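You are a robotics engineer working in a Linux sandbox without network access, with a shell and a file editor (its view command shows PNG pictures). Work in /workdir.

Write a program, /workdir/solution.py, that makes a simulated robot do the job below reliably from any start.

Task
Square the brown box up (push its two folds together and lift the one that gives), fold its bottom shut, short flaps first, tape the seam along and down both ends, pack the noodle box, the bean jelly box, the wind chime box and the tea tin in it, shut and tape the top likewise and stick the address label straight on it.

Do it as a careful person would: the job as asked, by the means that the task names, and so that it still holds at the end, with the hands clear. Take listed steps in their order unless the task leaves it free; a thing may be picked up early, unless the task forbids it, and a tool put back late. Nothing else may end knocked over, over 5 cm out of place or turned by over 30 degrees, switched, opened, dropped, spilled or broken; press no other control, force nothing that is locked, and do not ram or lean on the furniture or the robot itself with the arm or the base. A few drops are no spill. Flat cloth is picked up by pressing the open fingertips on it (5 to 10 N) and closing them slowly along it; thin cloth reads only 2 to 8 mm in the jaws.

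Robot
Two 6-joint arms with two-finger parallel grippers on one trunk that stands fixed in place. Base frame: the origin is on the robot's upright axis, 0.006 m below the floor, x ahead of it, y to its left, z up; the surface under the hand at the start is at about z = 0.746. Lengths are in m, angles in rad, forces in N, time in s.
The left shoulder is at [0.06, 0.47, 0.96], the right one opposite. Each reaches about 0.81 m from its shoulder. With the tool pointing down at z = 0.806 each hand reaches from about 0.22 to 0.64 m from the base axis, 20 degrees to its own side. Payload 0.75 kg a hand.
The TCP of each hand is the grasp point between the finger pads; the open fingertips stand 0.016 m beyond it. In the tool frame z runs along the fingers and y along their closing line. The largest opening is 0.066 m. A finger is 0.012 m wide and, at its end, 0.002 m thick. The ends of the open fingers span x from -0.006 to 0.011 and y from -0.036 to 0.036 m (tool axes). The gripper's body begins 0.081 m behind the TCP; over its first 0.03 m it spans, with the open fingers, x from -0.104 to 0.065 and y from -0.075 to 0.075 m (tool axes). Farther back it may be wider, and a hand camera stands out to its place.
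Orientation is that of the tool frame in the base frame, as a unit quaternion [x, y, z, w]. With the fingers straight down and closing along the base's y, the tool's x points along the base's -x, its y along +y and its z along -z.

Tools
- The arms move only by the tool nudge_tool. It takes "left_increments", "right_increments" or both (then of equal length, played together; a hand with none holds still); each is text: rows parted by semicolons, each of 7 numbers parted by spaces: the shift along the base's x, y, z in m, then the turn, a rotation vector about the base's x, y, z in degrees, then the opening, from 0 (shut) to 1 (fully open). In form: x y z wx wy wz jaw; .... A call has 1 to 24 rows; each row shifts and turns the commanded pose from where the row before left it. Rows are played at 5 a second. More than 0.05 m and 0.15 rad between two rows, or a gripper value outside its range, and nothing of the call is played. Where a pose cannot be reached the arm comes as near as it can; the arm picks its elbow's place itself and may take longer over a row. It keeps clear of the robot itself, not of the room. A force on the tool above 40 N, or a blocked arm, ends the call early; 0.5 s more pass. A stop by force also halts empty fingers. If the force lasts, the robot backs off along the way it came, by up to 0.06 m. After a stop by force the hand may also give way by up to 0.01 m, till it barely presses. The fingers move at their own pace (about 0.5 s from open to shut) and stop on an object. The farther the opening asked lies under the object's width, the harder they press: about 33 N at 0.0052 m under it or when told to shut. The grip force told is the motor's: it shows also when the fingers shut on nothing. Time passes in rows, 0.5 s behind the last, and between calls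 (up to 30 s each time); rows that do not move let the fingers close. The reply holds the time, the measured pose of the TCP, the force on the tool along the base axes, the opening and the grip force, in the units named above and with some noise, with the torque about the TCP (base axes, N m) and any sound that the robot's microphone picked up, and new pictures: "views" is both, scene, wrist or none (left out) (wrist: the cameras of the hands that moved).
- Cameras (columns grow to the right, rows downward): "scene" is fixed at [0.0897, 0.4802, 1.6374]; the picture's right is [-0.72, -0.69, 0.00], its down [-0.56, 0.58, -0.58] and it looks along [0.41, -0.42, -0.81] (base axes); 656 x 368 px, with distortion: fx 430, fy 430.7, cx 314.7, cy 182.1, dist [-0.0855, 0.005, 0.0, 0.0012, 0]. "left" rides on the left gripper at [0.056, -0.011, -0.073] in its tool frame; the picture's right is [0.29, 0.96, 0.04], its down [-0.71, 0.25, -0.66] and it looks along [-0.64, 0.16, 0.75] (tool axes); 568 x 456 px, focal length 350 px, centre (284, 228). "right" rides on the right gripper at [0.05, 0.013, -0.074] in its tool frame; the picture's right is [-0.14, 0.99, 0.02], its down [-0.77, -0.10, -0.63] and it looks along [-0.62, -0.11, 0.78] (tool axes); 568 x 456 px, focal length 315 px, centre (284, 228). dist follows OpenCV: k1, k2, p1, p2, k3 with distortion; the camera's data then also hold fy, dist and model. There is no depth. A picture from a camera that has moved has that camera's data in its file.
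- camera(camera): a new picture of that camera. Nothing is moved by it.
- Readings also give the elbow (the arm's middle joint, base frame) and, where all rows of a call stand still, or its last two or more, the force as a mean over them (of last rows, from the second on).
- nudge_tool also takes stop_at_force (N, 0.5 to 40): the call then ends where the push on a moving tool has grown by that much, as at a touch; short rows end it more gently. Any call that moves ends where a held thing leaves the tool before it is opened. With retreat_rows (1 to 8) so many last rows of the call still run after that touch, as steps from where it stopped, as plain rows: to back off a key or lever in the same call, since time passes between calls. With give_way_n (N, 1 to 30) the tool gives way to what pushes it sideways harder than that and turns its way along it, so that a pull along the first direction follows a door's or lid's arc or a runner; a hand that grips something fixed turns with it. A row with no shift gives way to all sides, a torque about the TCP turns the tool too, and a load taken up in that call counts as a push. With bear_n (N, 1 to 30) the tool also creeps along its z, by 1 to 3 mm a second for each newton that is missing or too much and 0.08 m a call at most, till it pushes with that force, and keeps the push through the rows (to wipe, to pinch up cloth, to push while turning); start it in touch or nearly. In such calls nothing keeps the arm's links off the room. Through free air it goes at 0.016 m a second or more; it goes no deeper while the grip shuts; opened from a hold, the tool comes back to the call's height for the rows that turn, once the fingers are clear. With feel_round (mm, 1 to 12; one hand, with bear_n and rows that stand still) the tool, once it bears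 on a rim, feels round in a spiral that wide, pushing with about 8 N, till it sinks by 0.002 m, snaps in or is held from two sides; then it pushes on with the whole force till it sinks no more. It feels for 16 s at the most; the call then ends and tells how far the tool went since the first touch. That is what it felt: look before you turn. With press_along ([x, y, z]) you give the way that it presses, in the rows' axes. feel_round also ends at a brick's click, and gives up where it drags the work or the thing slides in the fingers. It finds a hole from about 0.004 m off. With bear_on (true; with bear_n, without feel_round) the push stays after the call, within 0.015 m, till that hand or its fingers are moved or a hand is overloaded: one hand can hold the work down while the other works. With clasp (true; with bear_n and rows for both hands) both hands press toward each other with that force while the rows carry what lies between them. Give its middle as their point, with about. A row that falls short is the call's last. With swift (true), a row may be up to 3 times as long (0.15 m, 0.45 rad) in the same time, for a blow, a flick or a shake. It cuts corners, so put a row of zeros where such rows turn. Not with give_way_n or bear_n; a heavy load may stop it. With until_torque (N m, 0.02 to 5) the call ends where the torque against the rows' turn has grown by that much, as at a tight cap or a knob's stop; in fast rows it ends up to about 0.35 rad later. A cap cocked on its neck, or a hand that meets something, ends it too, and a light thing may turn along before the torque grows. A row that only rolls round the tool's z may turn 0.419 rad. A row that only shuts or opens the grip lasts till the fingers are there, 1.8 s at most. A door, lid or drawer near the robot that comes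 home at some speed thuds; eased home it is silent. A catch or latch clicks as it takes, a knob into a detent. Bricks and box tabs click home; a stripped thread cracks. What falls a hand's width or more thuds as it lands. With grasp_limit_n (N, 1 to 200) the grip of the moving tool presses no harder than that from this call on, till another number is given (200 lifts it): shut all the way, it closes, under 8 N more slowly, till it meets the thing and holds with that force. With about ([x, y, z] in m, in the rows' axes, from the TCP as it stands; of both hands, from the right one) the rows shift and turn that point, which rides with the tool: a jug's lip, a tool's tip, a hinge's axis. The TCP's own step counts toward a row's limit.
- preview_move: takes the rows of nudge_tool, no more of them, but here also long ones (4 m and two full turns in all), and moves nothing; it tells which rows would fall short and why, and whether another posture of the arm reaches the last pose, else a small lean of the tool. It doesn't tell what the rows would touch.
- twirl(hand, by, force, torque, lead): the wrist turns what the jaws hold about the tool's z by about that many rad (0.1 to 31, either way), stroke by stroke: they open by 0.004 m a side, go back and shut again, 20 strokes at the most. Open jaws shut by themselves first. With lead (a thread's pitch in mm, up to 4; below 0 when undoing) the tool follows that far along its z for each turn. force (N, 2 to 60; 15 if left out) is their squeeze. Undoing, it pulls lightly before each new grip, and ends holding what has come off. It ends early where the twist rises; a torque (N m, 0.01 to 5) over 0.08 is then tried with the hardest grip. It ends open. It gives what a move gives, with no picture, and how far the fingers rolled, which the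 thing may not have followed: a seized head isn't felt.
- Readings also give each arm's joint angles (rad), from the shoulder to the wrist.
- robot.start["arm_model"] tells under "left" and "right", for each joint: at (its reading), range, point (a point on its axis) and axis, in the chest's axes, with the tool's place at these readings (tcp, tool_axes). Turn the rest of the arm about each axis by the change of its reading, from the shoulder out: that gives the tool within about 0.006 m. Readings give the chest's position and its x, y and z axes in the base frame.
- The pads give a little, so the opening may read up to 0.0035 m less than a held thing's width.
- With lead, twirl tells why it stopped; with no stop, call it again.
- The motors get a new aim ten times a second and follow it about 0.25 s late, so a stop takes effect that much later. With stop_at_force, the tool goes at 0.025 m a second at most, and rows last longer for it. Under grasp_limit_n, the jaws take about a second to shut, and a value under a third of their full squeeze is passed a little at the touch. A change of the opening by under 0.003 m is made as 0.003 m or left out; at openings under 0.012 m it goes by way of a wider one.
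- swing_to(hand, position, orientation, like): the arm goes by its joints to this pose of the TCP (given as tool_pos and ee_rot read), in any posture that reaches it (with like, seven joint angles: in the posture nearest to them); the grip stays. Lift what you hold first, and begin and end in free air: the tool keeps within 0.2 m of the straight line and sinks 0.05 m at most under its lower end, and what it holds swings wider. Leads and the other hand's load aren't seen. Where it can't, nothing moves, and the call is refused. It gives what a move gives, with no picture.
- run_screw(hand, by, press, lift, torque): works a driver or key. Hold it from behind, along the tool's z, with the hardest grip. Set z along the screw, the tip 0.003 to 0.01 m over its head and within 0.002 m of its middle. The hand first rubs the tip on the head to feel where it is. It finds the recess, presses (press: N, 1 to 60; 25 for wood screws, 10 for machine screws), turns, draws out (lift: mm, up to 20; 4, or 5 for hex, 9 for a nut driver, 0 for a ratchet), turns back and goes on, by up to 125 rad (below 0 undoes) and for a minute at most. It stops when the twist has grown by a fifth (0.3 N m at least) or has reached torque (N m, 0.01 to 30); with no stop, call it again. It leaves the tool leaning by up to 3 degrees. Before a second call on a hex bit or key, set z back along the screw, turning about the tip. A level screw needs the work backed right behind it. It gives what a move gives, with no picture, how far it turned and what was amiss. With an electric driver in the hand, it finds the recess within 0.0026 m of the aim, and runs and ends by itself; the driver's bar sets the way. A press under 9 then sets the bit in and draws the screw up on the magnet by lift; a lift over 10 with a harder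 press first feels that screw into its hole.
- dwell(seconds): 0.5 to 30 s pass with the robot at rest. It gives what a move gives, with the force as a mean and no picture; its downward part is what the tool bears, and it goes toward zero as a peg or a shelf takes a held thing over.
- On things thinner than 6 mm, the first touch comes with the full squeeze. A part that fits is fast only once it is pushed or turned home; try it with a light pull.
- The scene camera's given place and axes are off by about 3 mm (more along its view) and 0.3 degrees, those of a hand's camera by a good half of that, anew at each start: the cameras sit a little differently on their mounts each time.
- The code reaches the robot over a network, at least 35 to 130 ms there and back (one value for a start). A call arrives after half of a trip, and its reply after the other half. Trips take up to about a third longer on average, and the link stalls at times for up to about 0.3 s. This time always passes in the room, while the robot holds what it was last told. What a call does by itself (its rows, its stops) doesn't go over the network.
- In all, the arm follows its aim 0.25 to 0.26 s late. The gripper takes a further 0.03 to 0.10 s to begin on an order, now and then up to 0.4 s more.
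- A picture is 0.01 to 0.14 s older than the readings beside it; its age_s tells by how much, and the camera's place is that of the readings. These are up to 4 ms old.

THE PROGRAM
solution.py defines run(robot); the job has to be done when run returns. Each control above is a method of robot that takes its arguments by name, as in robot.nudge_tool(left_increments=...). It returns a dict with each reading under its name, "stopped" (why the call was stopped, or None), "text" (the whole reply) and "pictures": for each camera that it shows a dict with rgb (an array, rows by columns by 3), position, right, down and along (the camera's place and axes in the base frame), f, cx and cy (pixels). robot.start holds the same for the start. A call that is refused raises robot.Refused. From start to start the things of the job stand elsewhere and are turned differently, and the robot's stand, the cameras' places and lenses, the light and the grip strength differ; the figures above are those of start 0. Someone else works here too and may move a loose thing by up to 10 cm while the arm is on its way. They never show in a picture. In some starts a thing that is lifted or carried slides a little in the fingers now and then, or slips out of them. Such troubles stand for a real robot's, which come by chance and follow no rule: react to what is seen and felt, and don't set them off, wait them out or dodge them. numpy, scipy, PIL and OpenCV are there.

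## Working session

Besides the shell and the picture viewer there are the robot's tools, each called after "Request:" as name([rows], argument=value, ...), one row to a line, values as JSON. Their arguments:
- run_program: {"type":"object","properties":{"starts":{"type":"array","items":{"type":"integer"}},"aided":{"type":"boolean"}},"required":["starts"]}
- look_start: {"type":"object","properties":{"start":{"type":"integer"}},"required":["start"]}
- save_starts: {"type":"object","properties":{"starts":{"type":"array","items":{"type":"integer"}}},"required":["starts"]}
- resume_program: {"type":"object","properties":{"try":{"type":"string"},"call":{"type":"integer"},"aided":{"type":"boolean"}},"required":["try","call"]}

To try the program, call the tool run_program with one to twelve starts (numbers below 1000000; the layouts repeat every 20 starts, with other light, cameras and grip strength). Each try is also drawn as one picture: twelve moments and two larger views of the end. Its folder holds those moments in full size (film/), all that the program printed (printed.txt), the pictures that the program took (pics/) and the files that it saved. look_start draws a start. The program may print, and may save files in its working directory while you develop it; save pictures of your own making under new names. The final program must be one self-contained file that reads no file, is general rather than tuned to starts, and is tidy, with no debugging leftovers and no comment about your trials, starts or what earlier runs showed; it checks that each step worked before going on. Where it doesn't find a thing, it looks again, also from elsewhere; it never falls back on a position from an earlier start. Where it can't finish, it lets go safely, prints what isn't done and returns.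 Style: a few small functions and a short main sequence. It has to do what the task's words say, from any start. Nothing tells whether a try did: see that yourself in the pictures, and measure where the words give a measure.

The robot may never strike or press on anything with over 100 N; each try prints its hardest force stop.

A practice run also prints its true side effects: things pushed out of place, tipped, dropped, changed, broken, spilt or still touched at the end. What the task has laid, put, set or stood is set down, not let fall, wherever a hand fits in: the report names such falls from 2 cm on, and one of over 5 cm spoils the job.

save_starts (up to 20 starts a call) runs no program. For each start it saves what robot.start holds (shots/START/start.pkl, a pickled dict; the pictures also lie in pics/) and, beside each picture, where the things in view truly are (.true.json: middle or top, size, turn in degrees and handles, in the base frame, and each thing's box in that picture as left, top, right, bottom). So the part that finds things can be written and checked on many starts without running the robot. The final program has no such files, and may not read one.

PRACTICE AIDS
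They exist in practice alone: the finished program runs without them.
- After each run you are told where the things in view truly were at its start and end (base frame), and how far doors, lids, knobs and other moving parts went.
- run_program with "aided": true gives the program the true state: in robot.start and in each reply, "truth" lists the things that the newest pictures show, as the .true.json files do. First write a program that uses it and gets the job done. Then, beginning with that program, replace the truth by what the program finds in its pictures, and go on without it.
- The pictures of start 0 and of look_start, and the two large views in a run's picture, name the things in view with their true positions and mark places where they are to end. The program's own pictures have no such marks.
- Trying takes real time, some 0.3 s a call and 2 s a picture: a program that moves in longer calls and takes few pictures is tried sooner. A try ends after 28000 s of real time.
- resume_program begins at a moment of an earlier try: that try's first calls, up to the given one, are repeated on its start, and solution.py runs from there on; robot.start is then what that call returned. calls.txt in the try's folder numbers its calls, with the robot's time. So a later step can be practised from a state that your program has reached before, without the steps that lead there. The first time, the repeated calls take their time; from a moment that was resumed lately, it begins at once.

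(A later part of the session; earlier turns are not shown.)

View /workdir/tmp/a.png

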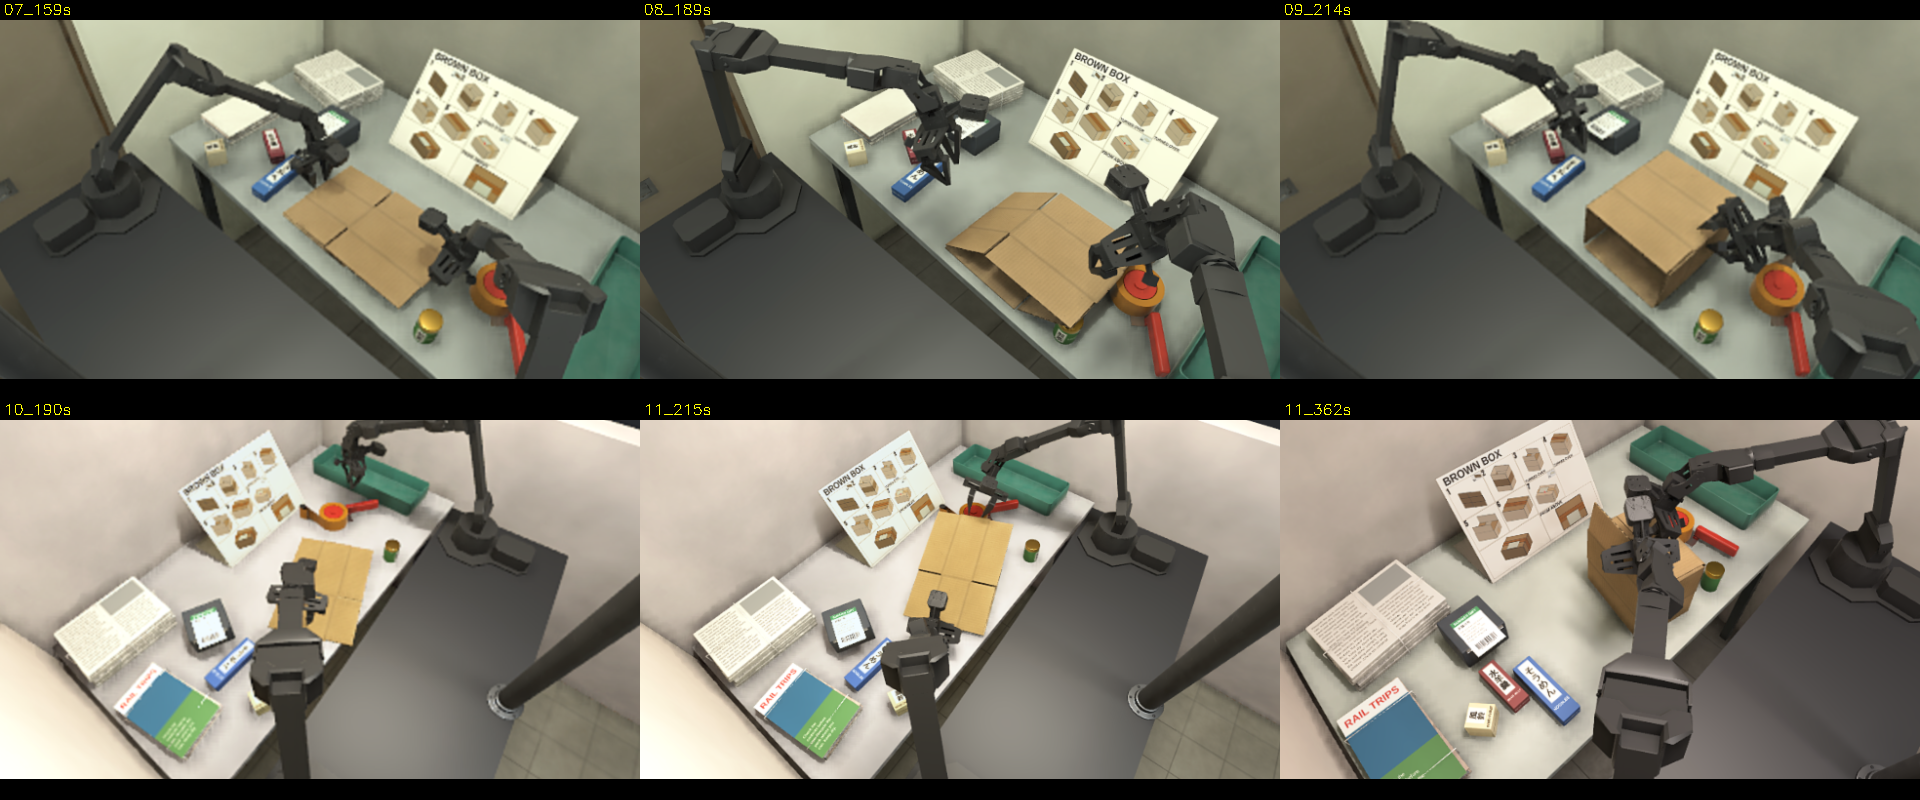

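```bash
cd /workdir && wc -l src/*.py && cat src/a_geom.py src/b_arm.py
```

```text
  164 src/a_geom.py
  368 src/b_arm.py
  258 src/c_view.py
  134 src/d_things.py
  197 src/e_bench.py
  157 src/f_hands.py
  346 src/g_box.py
  160 src/h_tape.py
   81 src/i_label.py
 1865 total
"""Makes up a shipping box with two arms, packs it, tapes it shut and labels it.

Poses are 4 x 4 matrices in the robot's base frame. Lengths are in m, joint angles in rad and
all other angles in degrees.
"""
import itertools
import re
from collections import namedtuple
from functools import cached_property, lru_cache, partial

import cv2
import numpy as np
from scipy.optimize import least_squares
from scipy.sparse.csgraph import dijkstra
from scipy.spatial.transform import Rotation


class Trouble(Exception):
    """A step did not work."""


class OutOfReach(Trouble):
    """An arm fell short of a pose."""


class Blocked(Trouble):
    """An arm was stopped on its way."""


class Missed(Trouble):
    """A thing was not where the hand went for it, or did not stay in the fingers."""


# ---------------------------------------------------------------- geometry

X, Y, Z = np.eye(3)
BASE = np.eye(4)
CUBE = np.array(list(itertools.product((-0.5, 0.5), repeat=3)))
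DRUM = np.array([(np.cos(a) / 2, np.sin(a) / 2, z) for z in (-0.5, 0.5) for a in np.arange(24) * np.pi / 12])


def vec(*values):
    return np.array(values, float)


def norm(v):
    return float(np.linalg.norm(v))


def unit(v):
    return np.asarray(v, float) / norm(v)


def sin(degrees):
    return np.sin(np.radians(degrees))


def cos(degrees):
    return np.cos(np.radians(degrees))


def wrap(degrees, period=360):
    return (degrees + period / 2) % period - period / 2


def rot(rotation_vector):
    return cv2.Rodrigues(np.asarray(rotation_vector, float))[0]


def rotvec(T):
    return Rotation.from_matrix(T[:3, :3]).as_rotvec()


def pose(p, R=BASE[:3, :3]):
    T = np.eye(4)
    T[:3, :3], T[:3, 3] = R, p
    return T


def shift(*p):
    return pose(np.ravel(p))


def turn(axis, degrees):
    return pose(0, rot(axis * np.radians(degrees)))


def level(x, y, z, yaw):
    """The pose of a thing that lies level."""
    return shift(x, y, z) @ turn(Z, yaw)


def yaw_of(T):
    return float(np.degrees(np.arctan2(T[1, 0], T[0, 0])))


def inv(T):
    return pose(-T[:3, :3].T @ T[:3, 3], T[:3, :3].T)


def apply(T, points):
    return np.asarray(points, float) @ T[:3, :3].T + T[:3, 3]


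def pointing(p, z, y):
    """The pose at p with its z axis along z and its y axis as near to y as can be."""
    z = unit(z)
    x = unit(np.cross(y, z))
    return pose(p, np.column_stack([x, np.cross(z, x), z]))


def blend(A, B, t):
    return pose(A[:3, 3] * (1 - t) + B[:3, 3] * t, rot(rotvec(B @ inv(A)) * t) @ A[:3, :3])


def apart(A, B):
    """Distance and angle (rad) between two poses."""
    return vec(norm(A[:3, 3] - B[:3, 3]), np.arccos(np.clip((np.sum(A[:3, :3] * B[:3, :3]) - 1) / 2, -1, 1)))


class Block(namedtuple("Block", "T size shape", defaults=[CUBE])):
    """A cuboid or a cylinder, centred on its pose."""

    @property
    def corners(self):
        return apply(self.T, self.shape * self.size)

    @property
    def skin(self):
        return skin(self.corners) if len(self.shape) == len(CUBE) else self.corners

    def moved(self, T):
        return self._replace(T=T @ self.T)

    def gaps(self, points):
        """How far outside each of the points lies."""
        local = np.abs((points - self.T[:3, 3]) @ self.T[:3, :3]).T
        if len(self.shape) > len(CUBE):
            local[0], local[1] = np.hypot(local[0], local[1]), 0
        x, y, z = local - self.size[:, None] / 2
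        return (np.sqrt(np.maximum(x, 0) ** 2 + np.maximum(y, 0) ** 2 + np.maximum(z, 0) ** 2)
                + np.minimum(np.maximum(np.maximum(x, y), z), 0))


def span(T, low, high, shape=CUBE):
    """The block between two opposite corners that are given in the frame T."""
    return Block(T @ shift(np.add(low, high) / 2), np.abs(np.subtract(high, low)), shape)


def skin(corners, spacing=0.012):
    """Points all over the faces of a body with eight corners."""
    counts = [int(norm(corners[k] - corners[0]) / spacing) + 2 for k in (4, 2, 1)]
    grid = np.array(list(itertools.product(*(np.linspace(-1, 1, n) for n in counts))))
    grid = grid[np.abs(grid).max(1) > 0.999]
    return np.prod(0.5 + grid[:, None] * CUBE, axis=2) @ corners


def clearance(points, blocks, enough=0.03):
    """The least gap between the points and the blocks; a gap over `enough` counts as that."""
    middle = points.mean(0, keepdims=True)
    reach = np.sqrt(np.square(points - middle).sum(1).max()) + enough
    return min([enough] + [block.gaps(points).min() for block in blocks if block.gaps(middle) < reach])


# ---------------------------------------------------------------- arms

UPPER_ARM, FOREARM, HAND, CRANK = 0.3059, 0.300, 0.200, 0.1965
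JOINT_LOW = vec(-1.0, -1.78, 0.06, -3.0, -1.8, -3.0)
JOINT_HIGH = vec(2.0, 1.19, 3.05, 3.0, 2.15, 3.0)
FRICTION = vec(0.0026, 0.009, 0.007, 0.002, 0.004, 0.003)  # how far a joint trails its command
LOAD_FRICTION = vec(0, 0.44, 0, 0, 0, 0)  # and how much more, as a share of its sag
STIFFNESS = vec(110, 230, 700, 85, 140, 16)  # N m / rad
LEVER = vec(0.5, 0.5, 0.4, 0.2, 0.22, 0.12)  # about how far a joint moves the hand, m / rad
PARKED = vec(-0.1, -0.4, 1.8, 0, 1.6, 0)
OPEN = 0.066
TIP = shift(0.003, 0, 0.016)  # midway between the fingertips, in the tool frame

Plan = namedtuple("Plan", "cost q way opening choice")


def tip_at(T, p, z, y):
    """The tool pose with the fingertips at p, the fingers along z and closing along y, all in the frame T."""
    return T @ pointing(p, z, y) @ inv(TIP)


def finger_parts(opening):
    """The corners of the two fingers in the tool frame."""
    sections = [((-0.002, 0.008), (0.0, 0.002), 0.016), ((-0.03, 0.03), (0.005, 0.031), -0.054),
                ((-0.03, 0.03), (0.0, 0.031), -0.072)]
    return [np.array([(xs[i], side * (opening / 2 + ys[j]), z) for i in (0, 1) for j in (0, 1) for xs, ys, z in ends])
            for side in (-1, 1) for ends in zip(sections, sections[1:])]


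PALM = [span(BASE, low, high).corners for low, high in (
    ((-0.02, -0.075, -0.096), (0.02, 0.075, -0.072)), ((-0.035, -0.04, -0.2), (0.035, 0.04, -0.096)),
    ((0.02, -0.03, -0.11), (0.068, 0.03, -0.067)), ((-0.117, -0.027, -0.145), (-0.035, 0.027, -0.092)))]


@lru_cache(maxsize=None)
def hand_skin(opening):
    return np.vstack([skin(part, 0.011) for part in finger_parts(opening)] + [skin(part, 0.016) for part in PALM])


class Arm:
    """Kinematics and state of one arm. Joint angles are the true ones unless named otherwise."""

    def __init__(self, name, start):
        self.name = name
        self.sign = -1.0 if name == "left" else 1.0
        self.shoulder = np.add(start["chest position"], start["arm_model"][name]["point"][1])
        tool = pose(start[name + "_tool_pos"], Rotation.from_quat(start[name + "_ee_rot"]).as_matrix())
        self.camera = inv(tool) @ camera_pose(start["pictures"][name])
        self.mount_error = BASE
        self.offset = np.zeros(6)  # true joint angles less their readings
        self.opening, self.busy = OPEN, False  # it is busy while it holds the box down
        self.carry()
        self.read(start)
        self.lose_track()

    def read(self, reply):
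        self.reading = np.delete(reply[self.name + "_joint angles"], 2)
        self.width, self.squeeze = reply[self.name + "_gripper_width"], reply[self.name + "_grasp_force"]

    def lose_track(self):
        """Guess the commanded pose from the readings, till the next swing sets it anew."""
        self.lost = True
        self.trim = np.zeros(6)  # lasting difference between reading and command
        self.lead = np.zeros(6)  # how far the command runs ahead to overcome friction
        self.wanted = self.reading
        self.command = self.step_to(self.q)

    def carry(self, thing=None):
        """Note what the hand holds, given in the tool frame."""
        self.held, self.cargo, self.weight = (thing, thing.blocks(), thing.kind.weight) if thing else (None, [], 0.0)
        self.cargo_skin = [block.skin for block in self.cargo]

    @property
    def q(self):
        return self.reading + self.offset

    @property
    def goal(self):
        return self.wanted + self.offset

    @property
    def at(self):
        """Where the tool is."""
        return self.fk(self.q)

    @property
    def aim(self):
        """Where the tool was last sent."""
        return self.fk(self.goal)

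    def links(self, q):
        """Elbow, wrist and tool pose."""
        base = rot(Z * self.sign * q[0])
        elbow = self.shoulder + base @ vec(np.sin(q[1] + CRANK), 0, np.cos(q[1] + CRANK)) * UPPER_ARM
        fore = base @ rot(Y * (q[1] + q[2]))
        wrist = elbow + fore[:, 2] * FOREARM
        R = fore @ rot(Z * self.sign * q[3]) @ rot(Y * q[4]) @ rot(Z * self.sign * q[5])
        return elbow, wrist, pose(wrist + R[:, 2] * HAND, R)

    def fk(self, q):
        return self.links(q)[2]

    def postures(self, T):
        """All joint angles that put the tool at T."""
        w = T[:3, 3] - T[:3, 2] * HAND - self.shoulder
        d = norm(w)
        if not 0.19 < d < UPPER_ARM + FOREARM - 0.006:
            return []
        yaw, lean = np.arctan2(w[1], w[0]), np.arctan2(np.hypot(w[0], w[1]), w[2])
        upper = lean - np.arccos((UPPER_ARM ** 2 + d * d - FOREARM ** 2) / (2 * UPPER_ARM * d)) - CRANK
        fore = lean + np.arccos((FOREARM ** 2 + d * d - UPPER_ARM ** 2) / (2 * FOREARM * d))
        M = (rot(Z * yaw) @ rot(Y * fore)).T @ T[:3, :3]
        both = [vec(self.sign * yaw, upper, fore - upper, self.sign * np.arctan2(k * M[1, 2], k * M[0, 2]),
                    k * np.arccos(np.clip(M[2, 2], -1, 1)), self.sign * np.arctan2(k * M[2, 1], -k * M[2, 0]))
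                for k in (1, -1)]
        return [q for q in both if np.all((JOINT_LOW < q - self.offset) & (q - self.offset < JOINT_HIGH))]

    def ik(self, T, near):
        found = self.postures(T)
        if not found:
            raise Trouble(f"the {self.name} hand cannot reach {T[:3, 3].round(3)}")
        return min(found, key=lambda q: np.abs(q - near).sum())

    def strain(self, q):
        """How awkward a posture is: stretched, near a straight wrist, near a stop or with the elbow out. 1 is the most to use."""
        stretch = norm(self.links(q)[1] - self.shoulder) + 0.009 * self.weight
        to_stop = np.minimum(q - self.offset - JOINT_LOW, JOINT_HIGH - q + self.offset).min()
        elbow_out = -np.sin(q[1]) * np.sin(q[0]) * (self.sign < 0)
        return max((stretch - 0.5) / 0.075, (0.45 - abs(q[4] - self.offset[4])) / 0.25, (0.3 - to_stop) / 0.27, elbow_out / 0.2,
                   -q[1] / 0.7, 0)

    def give(self, q, force, point):
        """How far the joints give under a force at a point of the tool frame."""
        elbow, wrist, T = self.links(q)
        across = rot(Z * self.sign * q[0]) @ Y
        axes = [Z * self.sign, across, across, unit(wrist - elbow) * self.sign,
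                T[:3, :3] @ rot(-Z * self.sign * q[5]) @ Y, T[:3, 2] * self.sign]
        levers = apply(T, point) - [self.shoulder, self.shoulder, elbow, wrist, wrist, wrist]
        return np.sum(np.cross(levers, force) * axes, axis=1) / STIFFNESS

    def pressing(self, T, force, point=TIP[:3, 3]):
        """The pose to aim at so that the tool, held up at T, presses with that force."""
        return next((self.fk(q + self.give(q, force, point)) for q in self.postures(T)), T)

    def sag(self, q):
        """How far the joints give under the weight of the arm and its cargo."""
        elbow, wrist, T = self.links(q)
        out = rot(Z * self.sign * q[0]) @ X
        hand, fore = T[:3, 3] - wrist, unit(wrist - elbow)
        pitch_axis = T[:3, :3] @ rot(-Z * self.sign * q[5]) @ Y
        a, b, c = (elbow - self.shoulder) @ out, (wrist - elbow) @ out, hand @ out
        own = vec(0, 0.065 * a + 0.012 * b + 0.016 * c + 0.0065, 0.008 * (b + c) + 0.0036,
                  -0.04 * self.sign * np.cross(fore, hand)[2], -0.017 * np.cross(pitch_axis, hand)[2], 0)
        return own + (self.give(q, -self.weight * Z, self.cargo[0].T[:3, 3]) if self.weight else 0)

    def step_to(self, q):
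        """Make q the goal and return the command that brings the arm there."""
        sag = self.sag(q)
        friction = FRICTION + LOAD_FRICTION * sag
        self.lead = np.clip(self.lead + 4 * (q - self.goal), -friction, friction)
        self.wanted = q - self.offset
        return self.fk(self.wanted + self.lead - sag - self.trim)

    def hand_points(self, T, opening):
        """Points on the hand and its cargo."""
        return apply(T, np.vstack([hand_skin(round(opening, 3))] + self.cargo_skin))

    def limbs(self, q):
        """Upper arm and forearm as blocks."""
        elbow, wrist, _ = self.links(q)
        across = rot(Z * self.sign * q[0]) @ Y
        return [Block(pointing((a + b) / 2, b - a, across), vec(thick, 0.09, 0.35))
                for a, b, thick in ((self.shoulder, elbow, 0.13), (elbow, wrist, 0.07))]

    def blocks(self, q):
        """The whole arm as an obstacle."""
        T = self.fk(q)
        hand = [span(T, part.min(0), part.max(0)) for part in finger_parts(self.opening) + PALM]
        return hand + self.limbs(q) + [block.moved(T) for block in self.cargo]

    def choose(self, way_of, blocks, touched=(), breaks=(), **ranges):
        """The best of the ways way_of(**choice), for all choices from the ranges; early values are preferred.

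        A way is a list of tool poses, with free travel at its breaks; one of the ranges is the opening. Only the ends of the fingers may come
        near the touched blocks. A cost over 1 tells that the way is too tight or too far off.
        """
        best = Plan(np.inf, None, [self.aim], self.opening, None)
        for ranks in sorted(itertools.product(*(range(len(values)) for values in ranges.values())), key=sum):
            if 0.02 * sum(ranks) > best.cost:
                break
            choice = {name: values[k] for (name, values), k in zip(ranges.items(), ranks)}
            way, points = way_of(**choice), hand_skin(round(choice["opening"], 3))
            efforts = [self.effort(part) for part in np.split(np.array(way), breaks)]
            cost, q = max(effort for effort, _ in efforts) + 0.02 * sum(ranks), efforts[0][1]
            tight = 0.0
            for T in way:
                if cost + tight < best.cost:
                    room = min(clearance(self.hand_points(T, choice["opening"]), blocks),
                               clearance(apply(T, points[points[:, 2] < -0.03]), touched))
                    tight = max(tight, max(1.2 - room / 0.012, 0) ** 2)
            if cost + tight < best.cost:
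                best = Plan(cost + tight, q, way, choice["opening"], choice)
        return best

    def follow(self, way, q):
        """The postures along a way that is begun in the posture q."""
        return list(itertools.accumulate(way[1:], lambda near, T: self.ik(T, near), initial=q))

    def effort(self, way):
        """How hard it is on the arm to follow a way, and the posture to begin it in."""
        options = [(np.inf, None)]
        for q in self.postures(way[0]):
            try:
                path = self.follow(way, q)
            except Trouble:
                continue
            flips = any(np.abs(b - a)[3:].max() > 1.2 + 1.5 * apart(A, B)[1]
                        for a, b, A, B in zip(path, path[1:], way, way[1:]))
            if not flips:
                options.append((0.7 * max(map(self.strain, path)) ** 3 + 0.08 * norm((q - self.goal) * LEVER), q))
        return min(options, key=lambda option: option[0])

    def exits(self, q):
        """Postures by which the hand may get from q out into free air."""
        T = self.fk(q)
        out = unit((T[:3, 3] - self.shoulder) * (1, 1, 0))
        steps = [up * (Z - out * up) + aside * np.cross(Z, out) - back * T[:3, 2]
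                 for back, aside, up in itertools.product((0, 0.05), (0, 0.05, -0.05), (0, 0.06, 0.14, 0.24))]
        near = [self.ik(shift(step) @ T, q) for step in steps[1:] if self.postures(shift(step) @ T)]
        high = [vec(pan, *lift, *q[3:]) for pan in (q[0], 0.15, 0.5) for lift in ((-0.1, 1.6), (-0.1, 1.2))]
        return [k for k in near + high if self.strain(k) <= max(1, self.strain(q))]

    def route(self, q, blocks):
        """The shortest chain of joint moves from the present goal to q that keeps clear of the blocks."""
        def room(k):
            forearm = self.limbs(k)[1].corners
            return min(clearance(self.hand_points(self.fk(k), max(self.opening, self.width)), blocks),
                       clearance(np.vstack(np.linspace(forearm[::2], forearm[1::2], 8)), blocks) + 0.01)

        def free(k):
            return room(k) > min(0.02, *(gap - 0.003 + 0.06 * norm((k - end) * LEVER) for end, gap in ends))

        @lru_cache(maxsize=None)
        def barred(a, b):
            between = np.linspace(nodes[a], nodes[b], int(lengths[a, b] / 0.014) + 2)
            return not all(map(free, np.random.default_rng(0).permutation(between)))

        ends = [(k, room(k)) for k in (self.goal, q)]
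        nodes = np.array([self.goal, q, *filter(free, self.exits(self.goal) + self.exits(q))])
        lengths = np.linalg.norm((nodes - nodes[:, None]) * LEVER, axis=2) + 0.01
        while (onward := dijkstra(lengths, indices=1, return_predecessors=True)[1])[0] >= 0:
            chain = [0]
            while chain[-1] != 1 and not barred(chain[-1], onward[chain[-1]]):
                chain.append(onward[chain[-1]])
            if chain[-1] == 1:
                return nodes[chain]
            lengths[onward[chain[-1]], chain[-1]] = np.inf
        raise Trouble(f"there is no clear way for the {self.name} arm")


def row_text(A, B, opening):
    return " ".join(f"{v:.6f}" for v in (*(B - A)[:3, 3], *np.degrees(rotvec(B @ inv(A))), min(opening / OPEN, 1)))


class Motion:
    """Moves both arms."""

    def __init__(self, robot):
        self.robot, self.heard = robot, []
        self.left, self.right = self.arms = Arm("left", robot.start), Arm("right", robot.start)

    def other(self, arm):
        return self.right if arm is self.left else self.left

    def call(self, control, arms=(), **arguments):
        """Use one of the robot's controls, which moves the given arms."""
        try:
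            reply = getattr(self.robot, control)(**arguments)
        except self.robot.Refused as refusal:
            raise Trouble(f"the robot refused a move: {refusal}")
        for arm in self.arms:
            arm.read(reply)
        self.heard += re.findall(r"\w+", "".join(re.findall(r"heard:(.*)", reply["text"])))
        if reply["stopped"] or "out of reach" in reply["text"] and "grasp_limit_n" not in arguments:
            for arm in arms:
                arm.lose_track()
            kind = OutOfReach if "out of reach" in reply["text"] else Blocked
            raise kind(f"a move was cut short: {reply['stopped'] or 'out of reach'}")
        return reply

    def wait(self, seconds):
        self.call("dwell", seconds=seconds)

    def swing(self, arm, q):
        """Go to q through free air; this also makes the commanded pose known."""
        arm.command, arm.lost = arm.step_to(q), False
        self.call("swing_to", [arm], hand=arm.name, position=arm.command[:3, 3].tolist(),
                  orientation=Rotation.from_matrix(arm.command[:3, :3]).as_quat().tolist(),
                  like=np.insert(q - arm.offset, 2, 0).tolist())

    def play(self, paths, **options):
        """Follow joint paths, one for each arm that moves; the shorter path waits at its end."""
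        rows = {arm: [] for arm in paths}
        for k in range(max(map(len, paths.values()))):
            targets = {arm: arm.step_to(path[min(k, len(path) - 1)]) for arm, path in paths.items()}
            parts = max(int(max(apart(arm.command, T) / (0.048, 0.145))) + 1 for arm, T in targets.items())
            for arm, T in targets.items():
                way = [blend(arm.command, T, part / parts) for part in range(parts + 1)]
                rows[arm] += [row_text(A, B, arm.opening) for A, B in zip(way, way[1:])]
                arm.command = T
        count = len(next(iter(rows.values())))
        for chunk in np.array_split(np.arange(count), (count + 23) // 24):
            texts = {arm.name + "_increments": ";".join(rows[arm][k] for k in chunk) for arm in paths}
            self.call("nudge_tool", paths, **texts, **options)

    def move(self, ways, speed=0.1):
        """Go along straight lines through the given poses, the arms keeping in step."""
        paths = {arm: [arm.goal] for arm in ways}
        for targets in zip(*ways.values()):
            legs = {arm: (arm.fk(paths[arm][-1]), T) for arm, T in zip(ways, targets)}
            parts = max(int(max(apart(*leg) / (speed / 5, min(speed * 1.4, 0.13)))) + 1 for leg in legs.values())
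            for (arm, leg), k in itertools.product(legs.items(), range(parts)):
                paths[arm].append(arm.ik(blend(*leg, (k + 1) / parts), paths[arm][-1]))
                if np.abs(paths[arm][-1] - paths[arm][-2]).max() > 0.7:
                    raise Trouble(f"the {arm.name} wrist would flip")
        self.play({arm: path[1:] for arm, path in paths.items()})

    def go(self, arm, *way, speed=0.1):
        self.move({arm: way}, speed)

    def travel(self, arm, q, blocks):
        """Go to the posture q by a clear route."""
        blocks = blocks + self.other(arm).blocks(self.other(arm).q)
        arm.trim = arm.trim / 2
        for last_try in (False, False, True):
            chain = arm.route(q, blocks)
            pace = np.maximum(LEVER / (0.025 if arm.cargo else 0.045), 1 / 0.16)
            path = [k for a, b in zip(chain, chain[1:]) for k in np.linspace(a, b, int(norm((b - a) * pace)) + 2)[1:]]
            try:
                if arm.lost:
                    self.swing(arm, path[0])
                return self.play({arm: path})
            except Blocked:
                reached = np.argmin([norm((k - arm.q) * LEVER) for k in path])
                self.swing(arm, path[max(reached - 2, 0)])
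                raise
            except OutOfReach:
                if last_try:
                    raise

    def settle(self, *arms):
        """In free air, take out what is left between goal and reading."""
        for _ in range(3):
            off = [arm for arm in arms if max(apart(arm.at, arm.aim) / (0.0025, 0.02)) > 1]
            if not off:
                return
            for arm in off:
                error = arm.q - arm.goal
                arm.trim = np.clip(arm.trim + 0.6 * error, -0.04, 0.04)
                arm.lead = arm.lead - 4 * error
            self.play({arm: [arm.goal] for arm in off})

    def grip(self, arms, opening, force=200):
        for arm in arms:
            arm.opening = opening
        self.play({arm: [arm.goal] * 2 for arm in arms}, grasp_limit_n=force)
```

```bash
cd /workdir && cat src/g_box.py
```

```text
# ---------------------------------------------------------------- squaring, turning and folding the box

END, SIDE, TOP = HALF[0] + CARD, HALF[1] + CARD, HINGE[1] + CARD  # the outside of the shut box, from its middle
ACROSS = -90  # the yaw at which each hand has one end of the box before it
ASTRIDE = 0.046  # the opening of a hand that holds both long flaps down
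KEPT = 0.55  # the share of a bend that a crease keeps
ASLANT = -37  # the yaw at which the right hand can go all along the seam


def left_fold(bench):
    """The frame on the table under the left fold of the lying box, with x toward the right fold."""
    x, y, _ = apply(bench.box.wall(3), (0, -HALF[0], 0))
    return level(x, y, bench.table[2, 3], yaw_of(bench.box.T))


def to_right_fold(corner):
    return 2 * vec(HALF[0] + HALF[1] * cos(corner), 0, HALF[1] * sin(corner))


def find_tube(bench, ground, corner):
    """Find the box that should lie with its left fold on that frame, and tell its corner angle."""
    x, y, _ = apply(ground, to_right_fold(corner) / 2)
    bench.box = lying_carton(x, y, ground[2, 3], yaw_of(ground), corner)
    return bench.find_box(corner=15).corner


def push_folds(bench, aim_up):
    """Push the folds together and lift the right one. It lies a little off the table and is met aim_up above its underside."""
    def on_fold(arm, corner, force, out=0, up=0, *, along, first_lean, back):
        lean = np.interp(corner, (flat + 8, flat + 15, 85), (first_lean, 35, 30 - 15 * arm.sign))
        up += np.interp(corner, (flat, flat + 8), (aim_up, 0.012) if arm.sign > 0 else (0, 0.01))
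        point = to_right_fold(corner) * (arm.sign > 0) + (arm.sign * (out - 0.001), along, up)
        tool = tip_at(slid(corner) @ shift(point) @ turn(X, back), (0, 0, 0), (-arm.sign * sin(lean), 0, -cos(lean)), -arm.sign * Y)
        return arm.pressing(tool @ shift(0.005, 0, 0), -force * arm.sign * ground[:3, :3] @ unit(to_right_fold(corner)))

    def slid(corner):
        return ground @ shift(drift * (cos(flat) - cos(corner)))

    ground, flat = left_fold(bench), max(bench.box.corner, 2)
    drift = vec(0.145, work_spot(bench)[0] - bench.box.T[0, 3], 0)
    approach = [(flat, 0, 0.011, ABOVE), (flat, 0, 0.011, 0.032)]
    squeeze = [(flat, 0, 0.011), (flat, 6), (flat + 8, 7), (flat + 15, 8), (flat + 17, 15)]
    lift = [(corner, max(11 - corner / 8, 3)) for corner in np.linspace(flat + 24, 80, 9)]
    leave = [(80, 0, 0.02, 0.005), (80, 0, 0.04, 0.04), (80, 0, 0.04, ABOVE)]
    advance = prepare(bench, dict.fromkeys(bench.arms, on_fold), approach + squeeze + lift + leave, opening=[0.04, 0],
                      along=(0, -0.015, 0.015), first_lean=(15, 8, 0), back=(0, 15, 30, 45))
    advance(approach)
    advance(squeeze, 0.03)
    advance(lift, 0.05)
    bench.wait(8)
    advance(leave, 0.04)
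    return find_tube(bench, slid(80), 48)


def overbend(bench, farthest):
    """Take the right fold between the fingertips and bring it well past square, since the card springs back."""
    def as_stop(arm, corner, out, force, away, back):
        foot = ground @ shift(-0.005 - out / 3, 0, 0.004) @ turn(X, back)
        return tip_at(foot, (0, 0, 0), (1, 0, -1.05), -Z) @ shift(0, 0, -out - away)

    def on_fold(arm, corner, out, force, away, back):
        slope = max(corner / 2, 20)
        point = to_right_fold(corner) + CARD * Z + (out - inset * cos(slope) + CARD * sin(slope)) * vec(cos(slope), 0, sin(slope))
        tool = tip_at(ground, point, (-cos(slope), 0, -sin(slope)), arm.sign * Z)
        return arm.pressing(tool, ground[:3, :3] @ vec(-0.4, 0, -1) * force)

    def width(corner):
        return 2 * (inset * sin(corner / 2) + CARD * cos(corner / 2))

    ground, first, inset = left_fold(bench), bench.box.corner, 0.026
    approach = [(first, 0.06, 0, 0.14), (first, 0.02, 0, 0), (first, 0, 0, 0)]
    bend = [(corner, 0, np.interp(corner, (60, 85), (2, 7)), 0) for corner in np.linspace(first, 88, 5)]
    bend += [(corner, 0, 7, 0.19) for corner in np.linspace(88, farthest, 5)]
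    unbend = [(corner, 0, 2, 0.19) for corner in np.linspace(farthest, 90, 5)] + [(90, 0.05, 0, 0.14)]
    advance = prepare(bench, {bench.left: as_stop, bench.right: on_fold}, approach + bend + unbend, opening=[0], back=(0, 12, 24))
    bench.grip([bench.right], width(first) + 0.012)
    advance(approach, 0.05)
    for stage in bend:
        bench.right.opening = width(stage[0])
        advance([stage], 0.06)
    bench.wait(10)
    advance(unbend, 0.05)
    return find_tube(bench, ground, 90)


def square_up(bench):
    for aim_up in (0.001, -0.001, 0.003, -0.003, 0.002):
        if push_folds(bench, aim_up) > 28:
            break
    farthest = 130
    for _ in range(4):
        lack = 90 - overbend(bench, farthest)
        if lack < 3:
            return
        farthest += min(lack * 1.2, 12)
    raise Trouble("the box does not come square")


def work_spot(bench):
    """The place nearest to the robot where the box can be turned round on the table."""
    def drawback(spot):
        return norm(spot - wanted) + 4 * (0.165 - clearance(vec(*spot, bench.table[2, 3] + 0.02)[None], bench.loose(), 0.165))

    wanted = vec(max(0.44, bench.table[0, 3] + 0.135), -0.025)
    return min((wanted + (x, y) for x in np.arange(0, 0.04, 0.01) for y in np.arange(-0.06, 0.06, 0.01)), key=drawback)


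def on_work_spot(bench, yaw):
    return bench.box.at(level(*work_spot(bench), 0, yaw)).resting(bench.table[2, 3])


def under_way(bench, last, lift):
    """The box on its way to being like the given one."""
    box = bench.box
    return [Carton(blend(box.T, last.T, t), box.corner, box.upper + t * (last.upper - box.upper),
                   box.lower).resting(bench.table[2, 3] + lift) for t in np.linspace(0, 1, 8)]


def roll_box(bench, last):
    """Lift the box by its ends and roll its near side up. The fingertips hold only while they stand square to the card."""
    def on_end(arm, carton, gap, up, slant):
        point = arm.sign * (END + 0.001 + gap) * X + upward * (0, 0.035, 0.036 - 0.028 * sin(slant))
        back = upward * (0, sin(slant), cos(slant))
        tool = tip_at(carton.T, point, -arm.sign * X - 0.09 * back, np.cross(arm.sign * X, back))
        return raised(tool, up) if gap else arm.pressing(tool, -9 * arm.sign * carton.T[:3, 0])

    first = bench.box
    upward = np.round(first.T[2, :3] + last.T[2, :3])
    stages = [(first, 0.03, 0.07), (first, 0.018, 0), *[(first, 0, 0)] * 3, *((box, 0, 0) for box in under_way(bench, last, 0.024)),
              (last, 0, 0), (last, 0, 0), (last, 0.012, 0), (last, 0.025, 0.09)]
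    prepare(bench, dict.fromkeys(bench.arms, on_end), stages, opening=[0.056], slant=(0, 25, 50, 75))(stages)
    bench.box = last
    bench.find_box(corner=3, flaps=3)


def take_by_flaps(bench, flaps, last, lift=0.0):
    """Pinch a flap with each hand named, and bring the box and these flaps to where they are in the given box."""
    def on_edge(arm, box, out, lean, along, spin):
        point = (CARD / 2, along, FLAP - 0.022 + out)
        return tip_at(box.hinge(flaps[arm]), point, (0, -arm.sign * sin(lean), -cos(lean)), spin * X)

    first = bench.box
    rested = Carton(last.T, last.corner, first.upper + KEPT * (last.upper - first.upper), last.lower)
    carry = [(box, 0) for box in under_way(bench, last, lift) + [last]]
    advance = prepare(bench, dict.fromkeys(flaps, on_edge), [(first, 0.045)] + carry + [(rested, 0.045)], opening=[0.04],
                      lean=(40, 50, 30, 60), along=(0, 0.03, -0.03), spin=(1, -1))
    advance([(first, 0)], 0.04)
    bench.grip(flaps, 0)
    advance(carry, 0.06)
    bench.wait(6)
    advance([(rested, 0)], 0.06)
    bench.grip(flaps, 0.03)
    advance([(rested, 0.045)], 0.05)
    bench.box = rested
    bench.find_box(corner=2, flaps=6)


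def swivel(bench, last):
    """Turn the shut box on the table, with the open fingers astride two opposite corners."""
    def on_corner(arm, box, gap, up, lean, back):
        corner = box.T @ level(arm.sign * END, -arm.sign * SIDE, TOP - 0.026 + up, 45 + 90 * arm.sign)
        return tip_at(corner @ shift(0.027 - gap, 0, 0) @ turn(X, -arm.sign * back), (0, 0, 0), (sin(lean), 0, -cos(lean)), Y)

    first = bench.box
    stages = [(first, 0.02, 0.07), (first, 0.014, 0), *((box, 0, 0) for box in under_way(bench, last, 0)), (last, 0.014, 0), (last, 0.02, 0.07)]
    prepare(bench, dict.fromkeys(bench.arms, on_corner), stages, opening=[OPEN], lean=(25, 35), back=(0, 12, 24))(stages)
    bench.box = last
    bench.find_box()


def flip(bench):
    """Turn the box over onto its shut end."""
    x, y = work_spot(bench)
    swivel(bench, on_work_spot(bench, ACROSS + 5))
    roll_box(bench, bench.box.at(level(x + 0.04, y, 0, ACROSS) @ turn(X, -90)).resting(bench.table[2, 3]))
    bench.box = Carton(bench.box.T @ turn(X, 180), 90, lower=bench.box.upper)
    upright = on_work_spot(bench, ACROSS)
    upright.upper[SHORT] = -70
    take_by_flaps(bench, {bench.left: 2, bench.right: 0}, upright, 0.015)
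    take_by_flaps(bench, {bench.right: 3}, on_work_spot(bench, ASLANT))


def flap_point(angle, face, depth, off):
    """Where the fingertips are when they push a flap in to that angle, in the frame of the rim under it.

    They lie so deep behind the flap's edge: along the flap, or along their own face where that leans farther in.
    """
    lean = max(angle, face)
    return (FLAP * vec(-sin(angle), 0, cos(angle)) - depth * vec(-sin(lean), 0, cos(lean))
            + (CARD + off) * vec(cos(lean), 0, sin(lean)))


def on_flap(arm, tool, wall, angle, force):
    """The aim for a hand that is to hold a flap at that angle against its spring."""
    return arm.pressing(tool, -force * wall[:3, :3] @ vec(cos(angle), 0, sin(angle)))


def from_behind(wall, arm, angle, off, aside=0.0):
    """The pose of a hand that stands behind a flap, pushes it in with both fingers and meanwhile slides aside."""
    lean = np.interp(angle, (-40, 0, 30, 130, 160), (20, 38, 38, 25, 18))
    point = flap_point(angle, 20 - lean, np.interp(angle, (90, 150), (0.024, 0.036)), off + 0.002)
    tool = tip_at(wall, point + aside * ramp(angle, 18, 62) * Y, (-sin(lean), 0, -cos(lean)), -Y)
    return on_flap(arm, tool, wall, angle, 0 if off else 4)


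def from_beside(wall, arm, angle, off, lean=33, more_lean=0, spin=1, roll=32, last_roll=0, width=ASTRIDE, along=(0.012, 0.012)):
    """The pose of a hand that leans along a flap, has it between the fingers and draws it in with the hinder one."""
    roll = np.interp(angle, (-40, 0, 55, 90), (last_roll, roll, roll, last_roll))
    lean += more_lean * ramp(angle, 70, 90)
    finger = wall @ shift(flap_point(angle, -roll, 0.023, off + 0.002) + np.interp(angle, (40, 80), along) * Y) @ turn(Y, roll)
    tool = tip_at(finger, (-width / 2, 0, 0), (0, -sin(lean), -cos(lean)), spin * np.sign(lean) * X)
    return on_flap(arm, tool, wall, angle, 0 if off else 6)


def sweep(first, last, off=0.0):
    return [(angle, off) for angle in np.linspace(first, last, int(abs(last - first) / 12) + 2)]


def fold_short_flaps(bench):
    """Bend the short flaps of the empty box so far in that they stay level."""
    for overbend in (148, 153, 158):
        hands = {bench.left: partial(from_behind, bench.box.rim(2)), bench.right: partial(from_behind, bench.box.rim(0))}
        advance = prepare(bench, hands, [(-5, 0.03)] + sweep(-5, overbend), opening=[OPEN])
        advance(sweep(-5, overbend))
        bench.wait(9)
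        advance(sweep(overbend, 60, 0.001) + [(50, 0.04)])
        bench.box.upper[SHORT] = 90
        if bench.find_box(corner=3, flaps=8).upper[SHORT].min() > 75:
            return
    raise Trouble("the short flaps do not stay down")


def on_long_flaps(bench):
    return {bench.left: partial(from_beside, bench.box.rim(1), more_lean=12),
            bench.right: partial(from_behind, bench.box.rim(3), aside=0.055)}


def fold_long_flaps(bench):
    """Fold both long flaps together, and leave the left hand astride the seam."""
    hands = on_long_flaps(bench)
    advance = prepare(bench, hands, [(0, 0.012)] + sweep(-8, 90), opening=[ASTRIDE])
    advance(sweep(-8, 90))
    hold_seam(bench)


def hold_seam(bench):
    """Let the left hand, which has come to stand astride the seam, take over both long flaps."""
    hold_down(bench, on_long_flaps(bench)[bench.left](bench.left, 90, 1e-6))
    bench.box.upper[:] = 90
    bench.go(bench.right, raised(bench.right.aim @ shift(0, 0, -0.04), 0.02))
    bench.find_box(corner=2, flaps=3)


def hold_down(bench, T):
    """Bear on the shut flaps with the left hand, which should meet them at T."""
    arm = bench.left
    bench.go(arm, arm.pressing(T, -13 * Z), speed=0.04)
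    arm.busy = True
    print("hold", (inv(bench.box.T) @ arm.at @ TIP - inv(bench.box.T) @ T @ TIP)[:3, 3])
    if abs((arm.at @ TIP - T @ TIP)[2, 3]) > 0.009:
        raise Trouble("the flaps do not lie level")


def spread_flaps(bench):
    """Bend the long flaps outward, to make room for the hands."""
    hands = {arm: partial(from_beside, bench.box.rim(k) @ level(CARD, 0, 0, 180), along=(0, 0)) for arm, k in zip(bench.arms, LONG)}
    advance = prepare(bench, hands, [(0, 0.012)] + sweep(-8, 90), opening=[ASTRIDE], lean=(-25, -15, -35), roll=(-10, -20, 0))
    advance(sweep(-8, 90))
    bench.wait(8)
    advance(sweep(90, 35, 0.001))
    bench.box.upper[LONG] = -90 * KEPT
    if bench.find_box(flaps=8).upper.max() > -20:
        raise Trouble("the flaps do not stay open")


def places_in_box(bench, thing):
    """The flat boxes go one on the other at the near side, and the small things beside them.

    A thing comes down on one edge, a little tilted, which gives the hand more room or more reach.
    """
    def move(hold, half_turn):
        return bench.box.T @ shift(x, y, floor + thing.size[1] / 2 * sin(abs(tilt))) @ turn(Z, yaw) @ turn(X, -tilt) \
            @ turn(Z, half_turn) @ shift(thing.kind.hold(thing.size))

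    side = bench.nearest_arm(thing.T).sign
    x, y, yaw, tilt = {NOODLES: (0.004, -0.025, 0, 12), JELLY: (0.004, -0.025, 0, 8), CHIME: (side * 0.033, 0.04, 90, 3 - 3 * side),
                       TIN: (side * 0.052, 0.04, 90, 3 - 3 * side)}[thing.kind]
    floor = -HINGE[0] + (bench.things[NOODLES].size[2] if thing.kind is JELLY else 0)
    return [partial(move, half_turn=half_turn) for half_turn in (0, 180)]


def lay_out_goods(bench):
    """While the box is still flat, move the goods that could hardly be got at once it stands open."""
    flat, opened = bench.box, Carton(level(*work_spot(bench), bench.table[2, 3] + TOP, ASLANT), 90, (-38, -50) * 2, (90,) * 4)
    for kind in GOODS:
        bench.box = opened
        _, plan = way_to_move(bench, bench.things[kind], places_in_box(bench, bench.things[kind]))
        bench.box = flat
        if plan.cost > 1.3:
            again(bench, bring_to_hand, kind, opened.blocks())


def pack(bench, kind):
    for last in (False, True):
        thing = bench.find(kind)
        arm, plan = way_to_move(bench, thing, places_in_box(bench, thing))
        if plan.cost < 1.6 or last:
            break
        bring_to_hand(bench, kind, [])
    transfer(bench, kind, arm, plan)
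    view = bench.look(arm, bench.things[kind].T[:3, 3], 0, 62, 0.33)
    bench.things[kind], share = bench.refine(bench.things[kind], [view], 0.001)
    if not bench.find_box(flaps=3).holds(bench.things[kind]) or share < 0.25:
        raise Missed(f"the {kind.name} is not seen in the box")


def span_short_flaps(bench):
    """Fold the short flaps of the full box, and leave the left hand spanning the gap between them."""
    box, left, right = bench.box, bench.left, bench.right
    hands = {left: partial(from_beside, box.rim(2), lean=-20, spin=-1, last_roll=18, width=OPEN, along=(-0.012, -0.045)),
             right: partial(from_beside, box.rim(0), lean=-30, roll=10, last_roll=5, width=0.04, along=(0.012, -0.008))}
    first = box.upper[SHORT].mean()
    advance = prepare(bench, hands, [(first, 0.02)] + sweep(first - 8, 99), opening=[OPEN])
    bench.grip([right], 0.04)
    advance(sweep(first - 8, 99))
    bench.wait(5)
    spanning = shift(0.041 * box.T[:3, 0]) @ hands[left](left, 99, 1e-6)
    bench.go(left, left.pressing(spanning, -3 * Z), left.pressing(raised(spanning, -0.012), -9 * Z), speed=0.04)
    left.busy, box.upper[SHORT] = True, 90
    bench.go(right, raised(right.aim @ shift(0, 0, -0.05), 0.03), speed=0.06)


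def shut_top(bench):
    """Fold the short flaps, then one long flap after the other; one hand always holds the box down."""
    box, left, right = bench.box, bench.left, bench.right
    span_short_flaps(bench)
    for arm, k in ((right, 3), (left, 1)):
        stages = sweep(box.upper[k] - 8, 90)
        prepare(bench, {arm: on_long_flaps(bench)[arm]}, [(box.upper[k], 0.015)] + stages, opening=[ASTRIDE])(stages)
        box.upper[k] = 90
        if arm is right:
            bench.go(right, right.pressing(right.aim, -9 * Z), speed=0.04)
            bench.go(left, raised(left.aim, 0.04), raised(left.aim, 0.05) @ shift(0, 0, -0.05), speed=0.06)
    hold_seam(bench)
```

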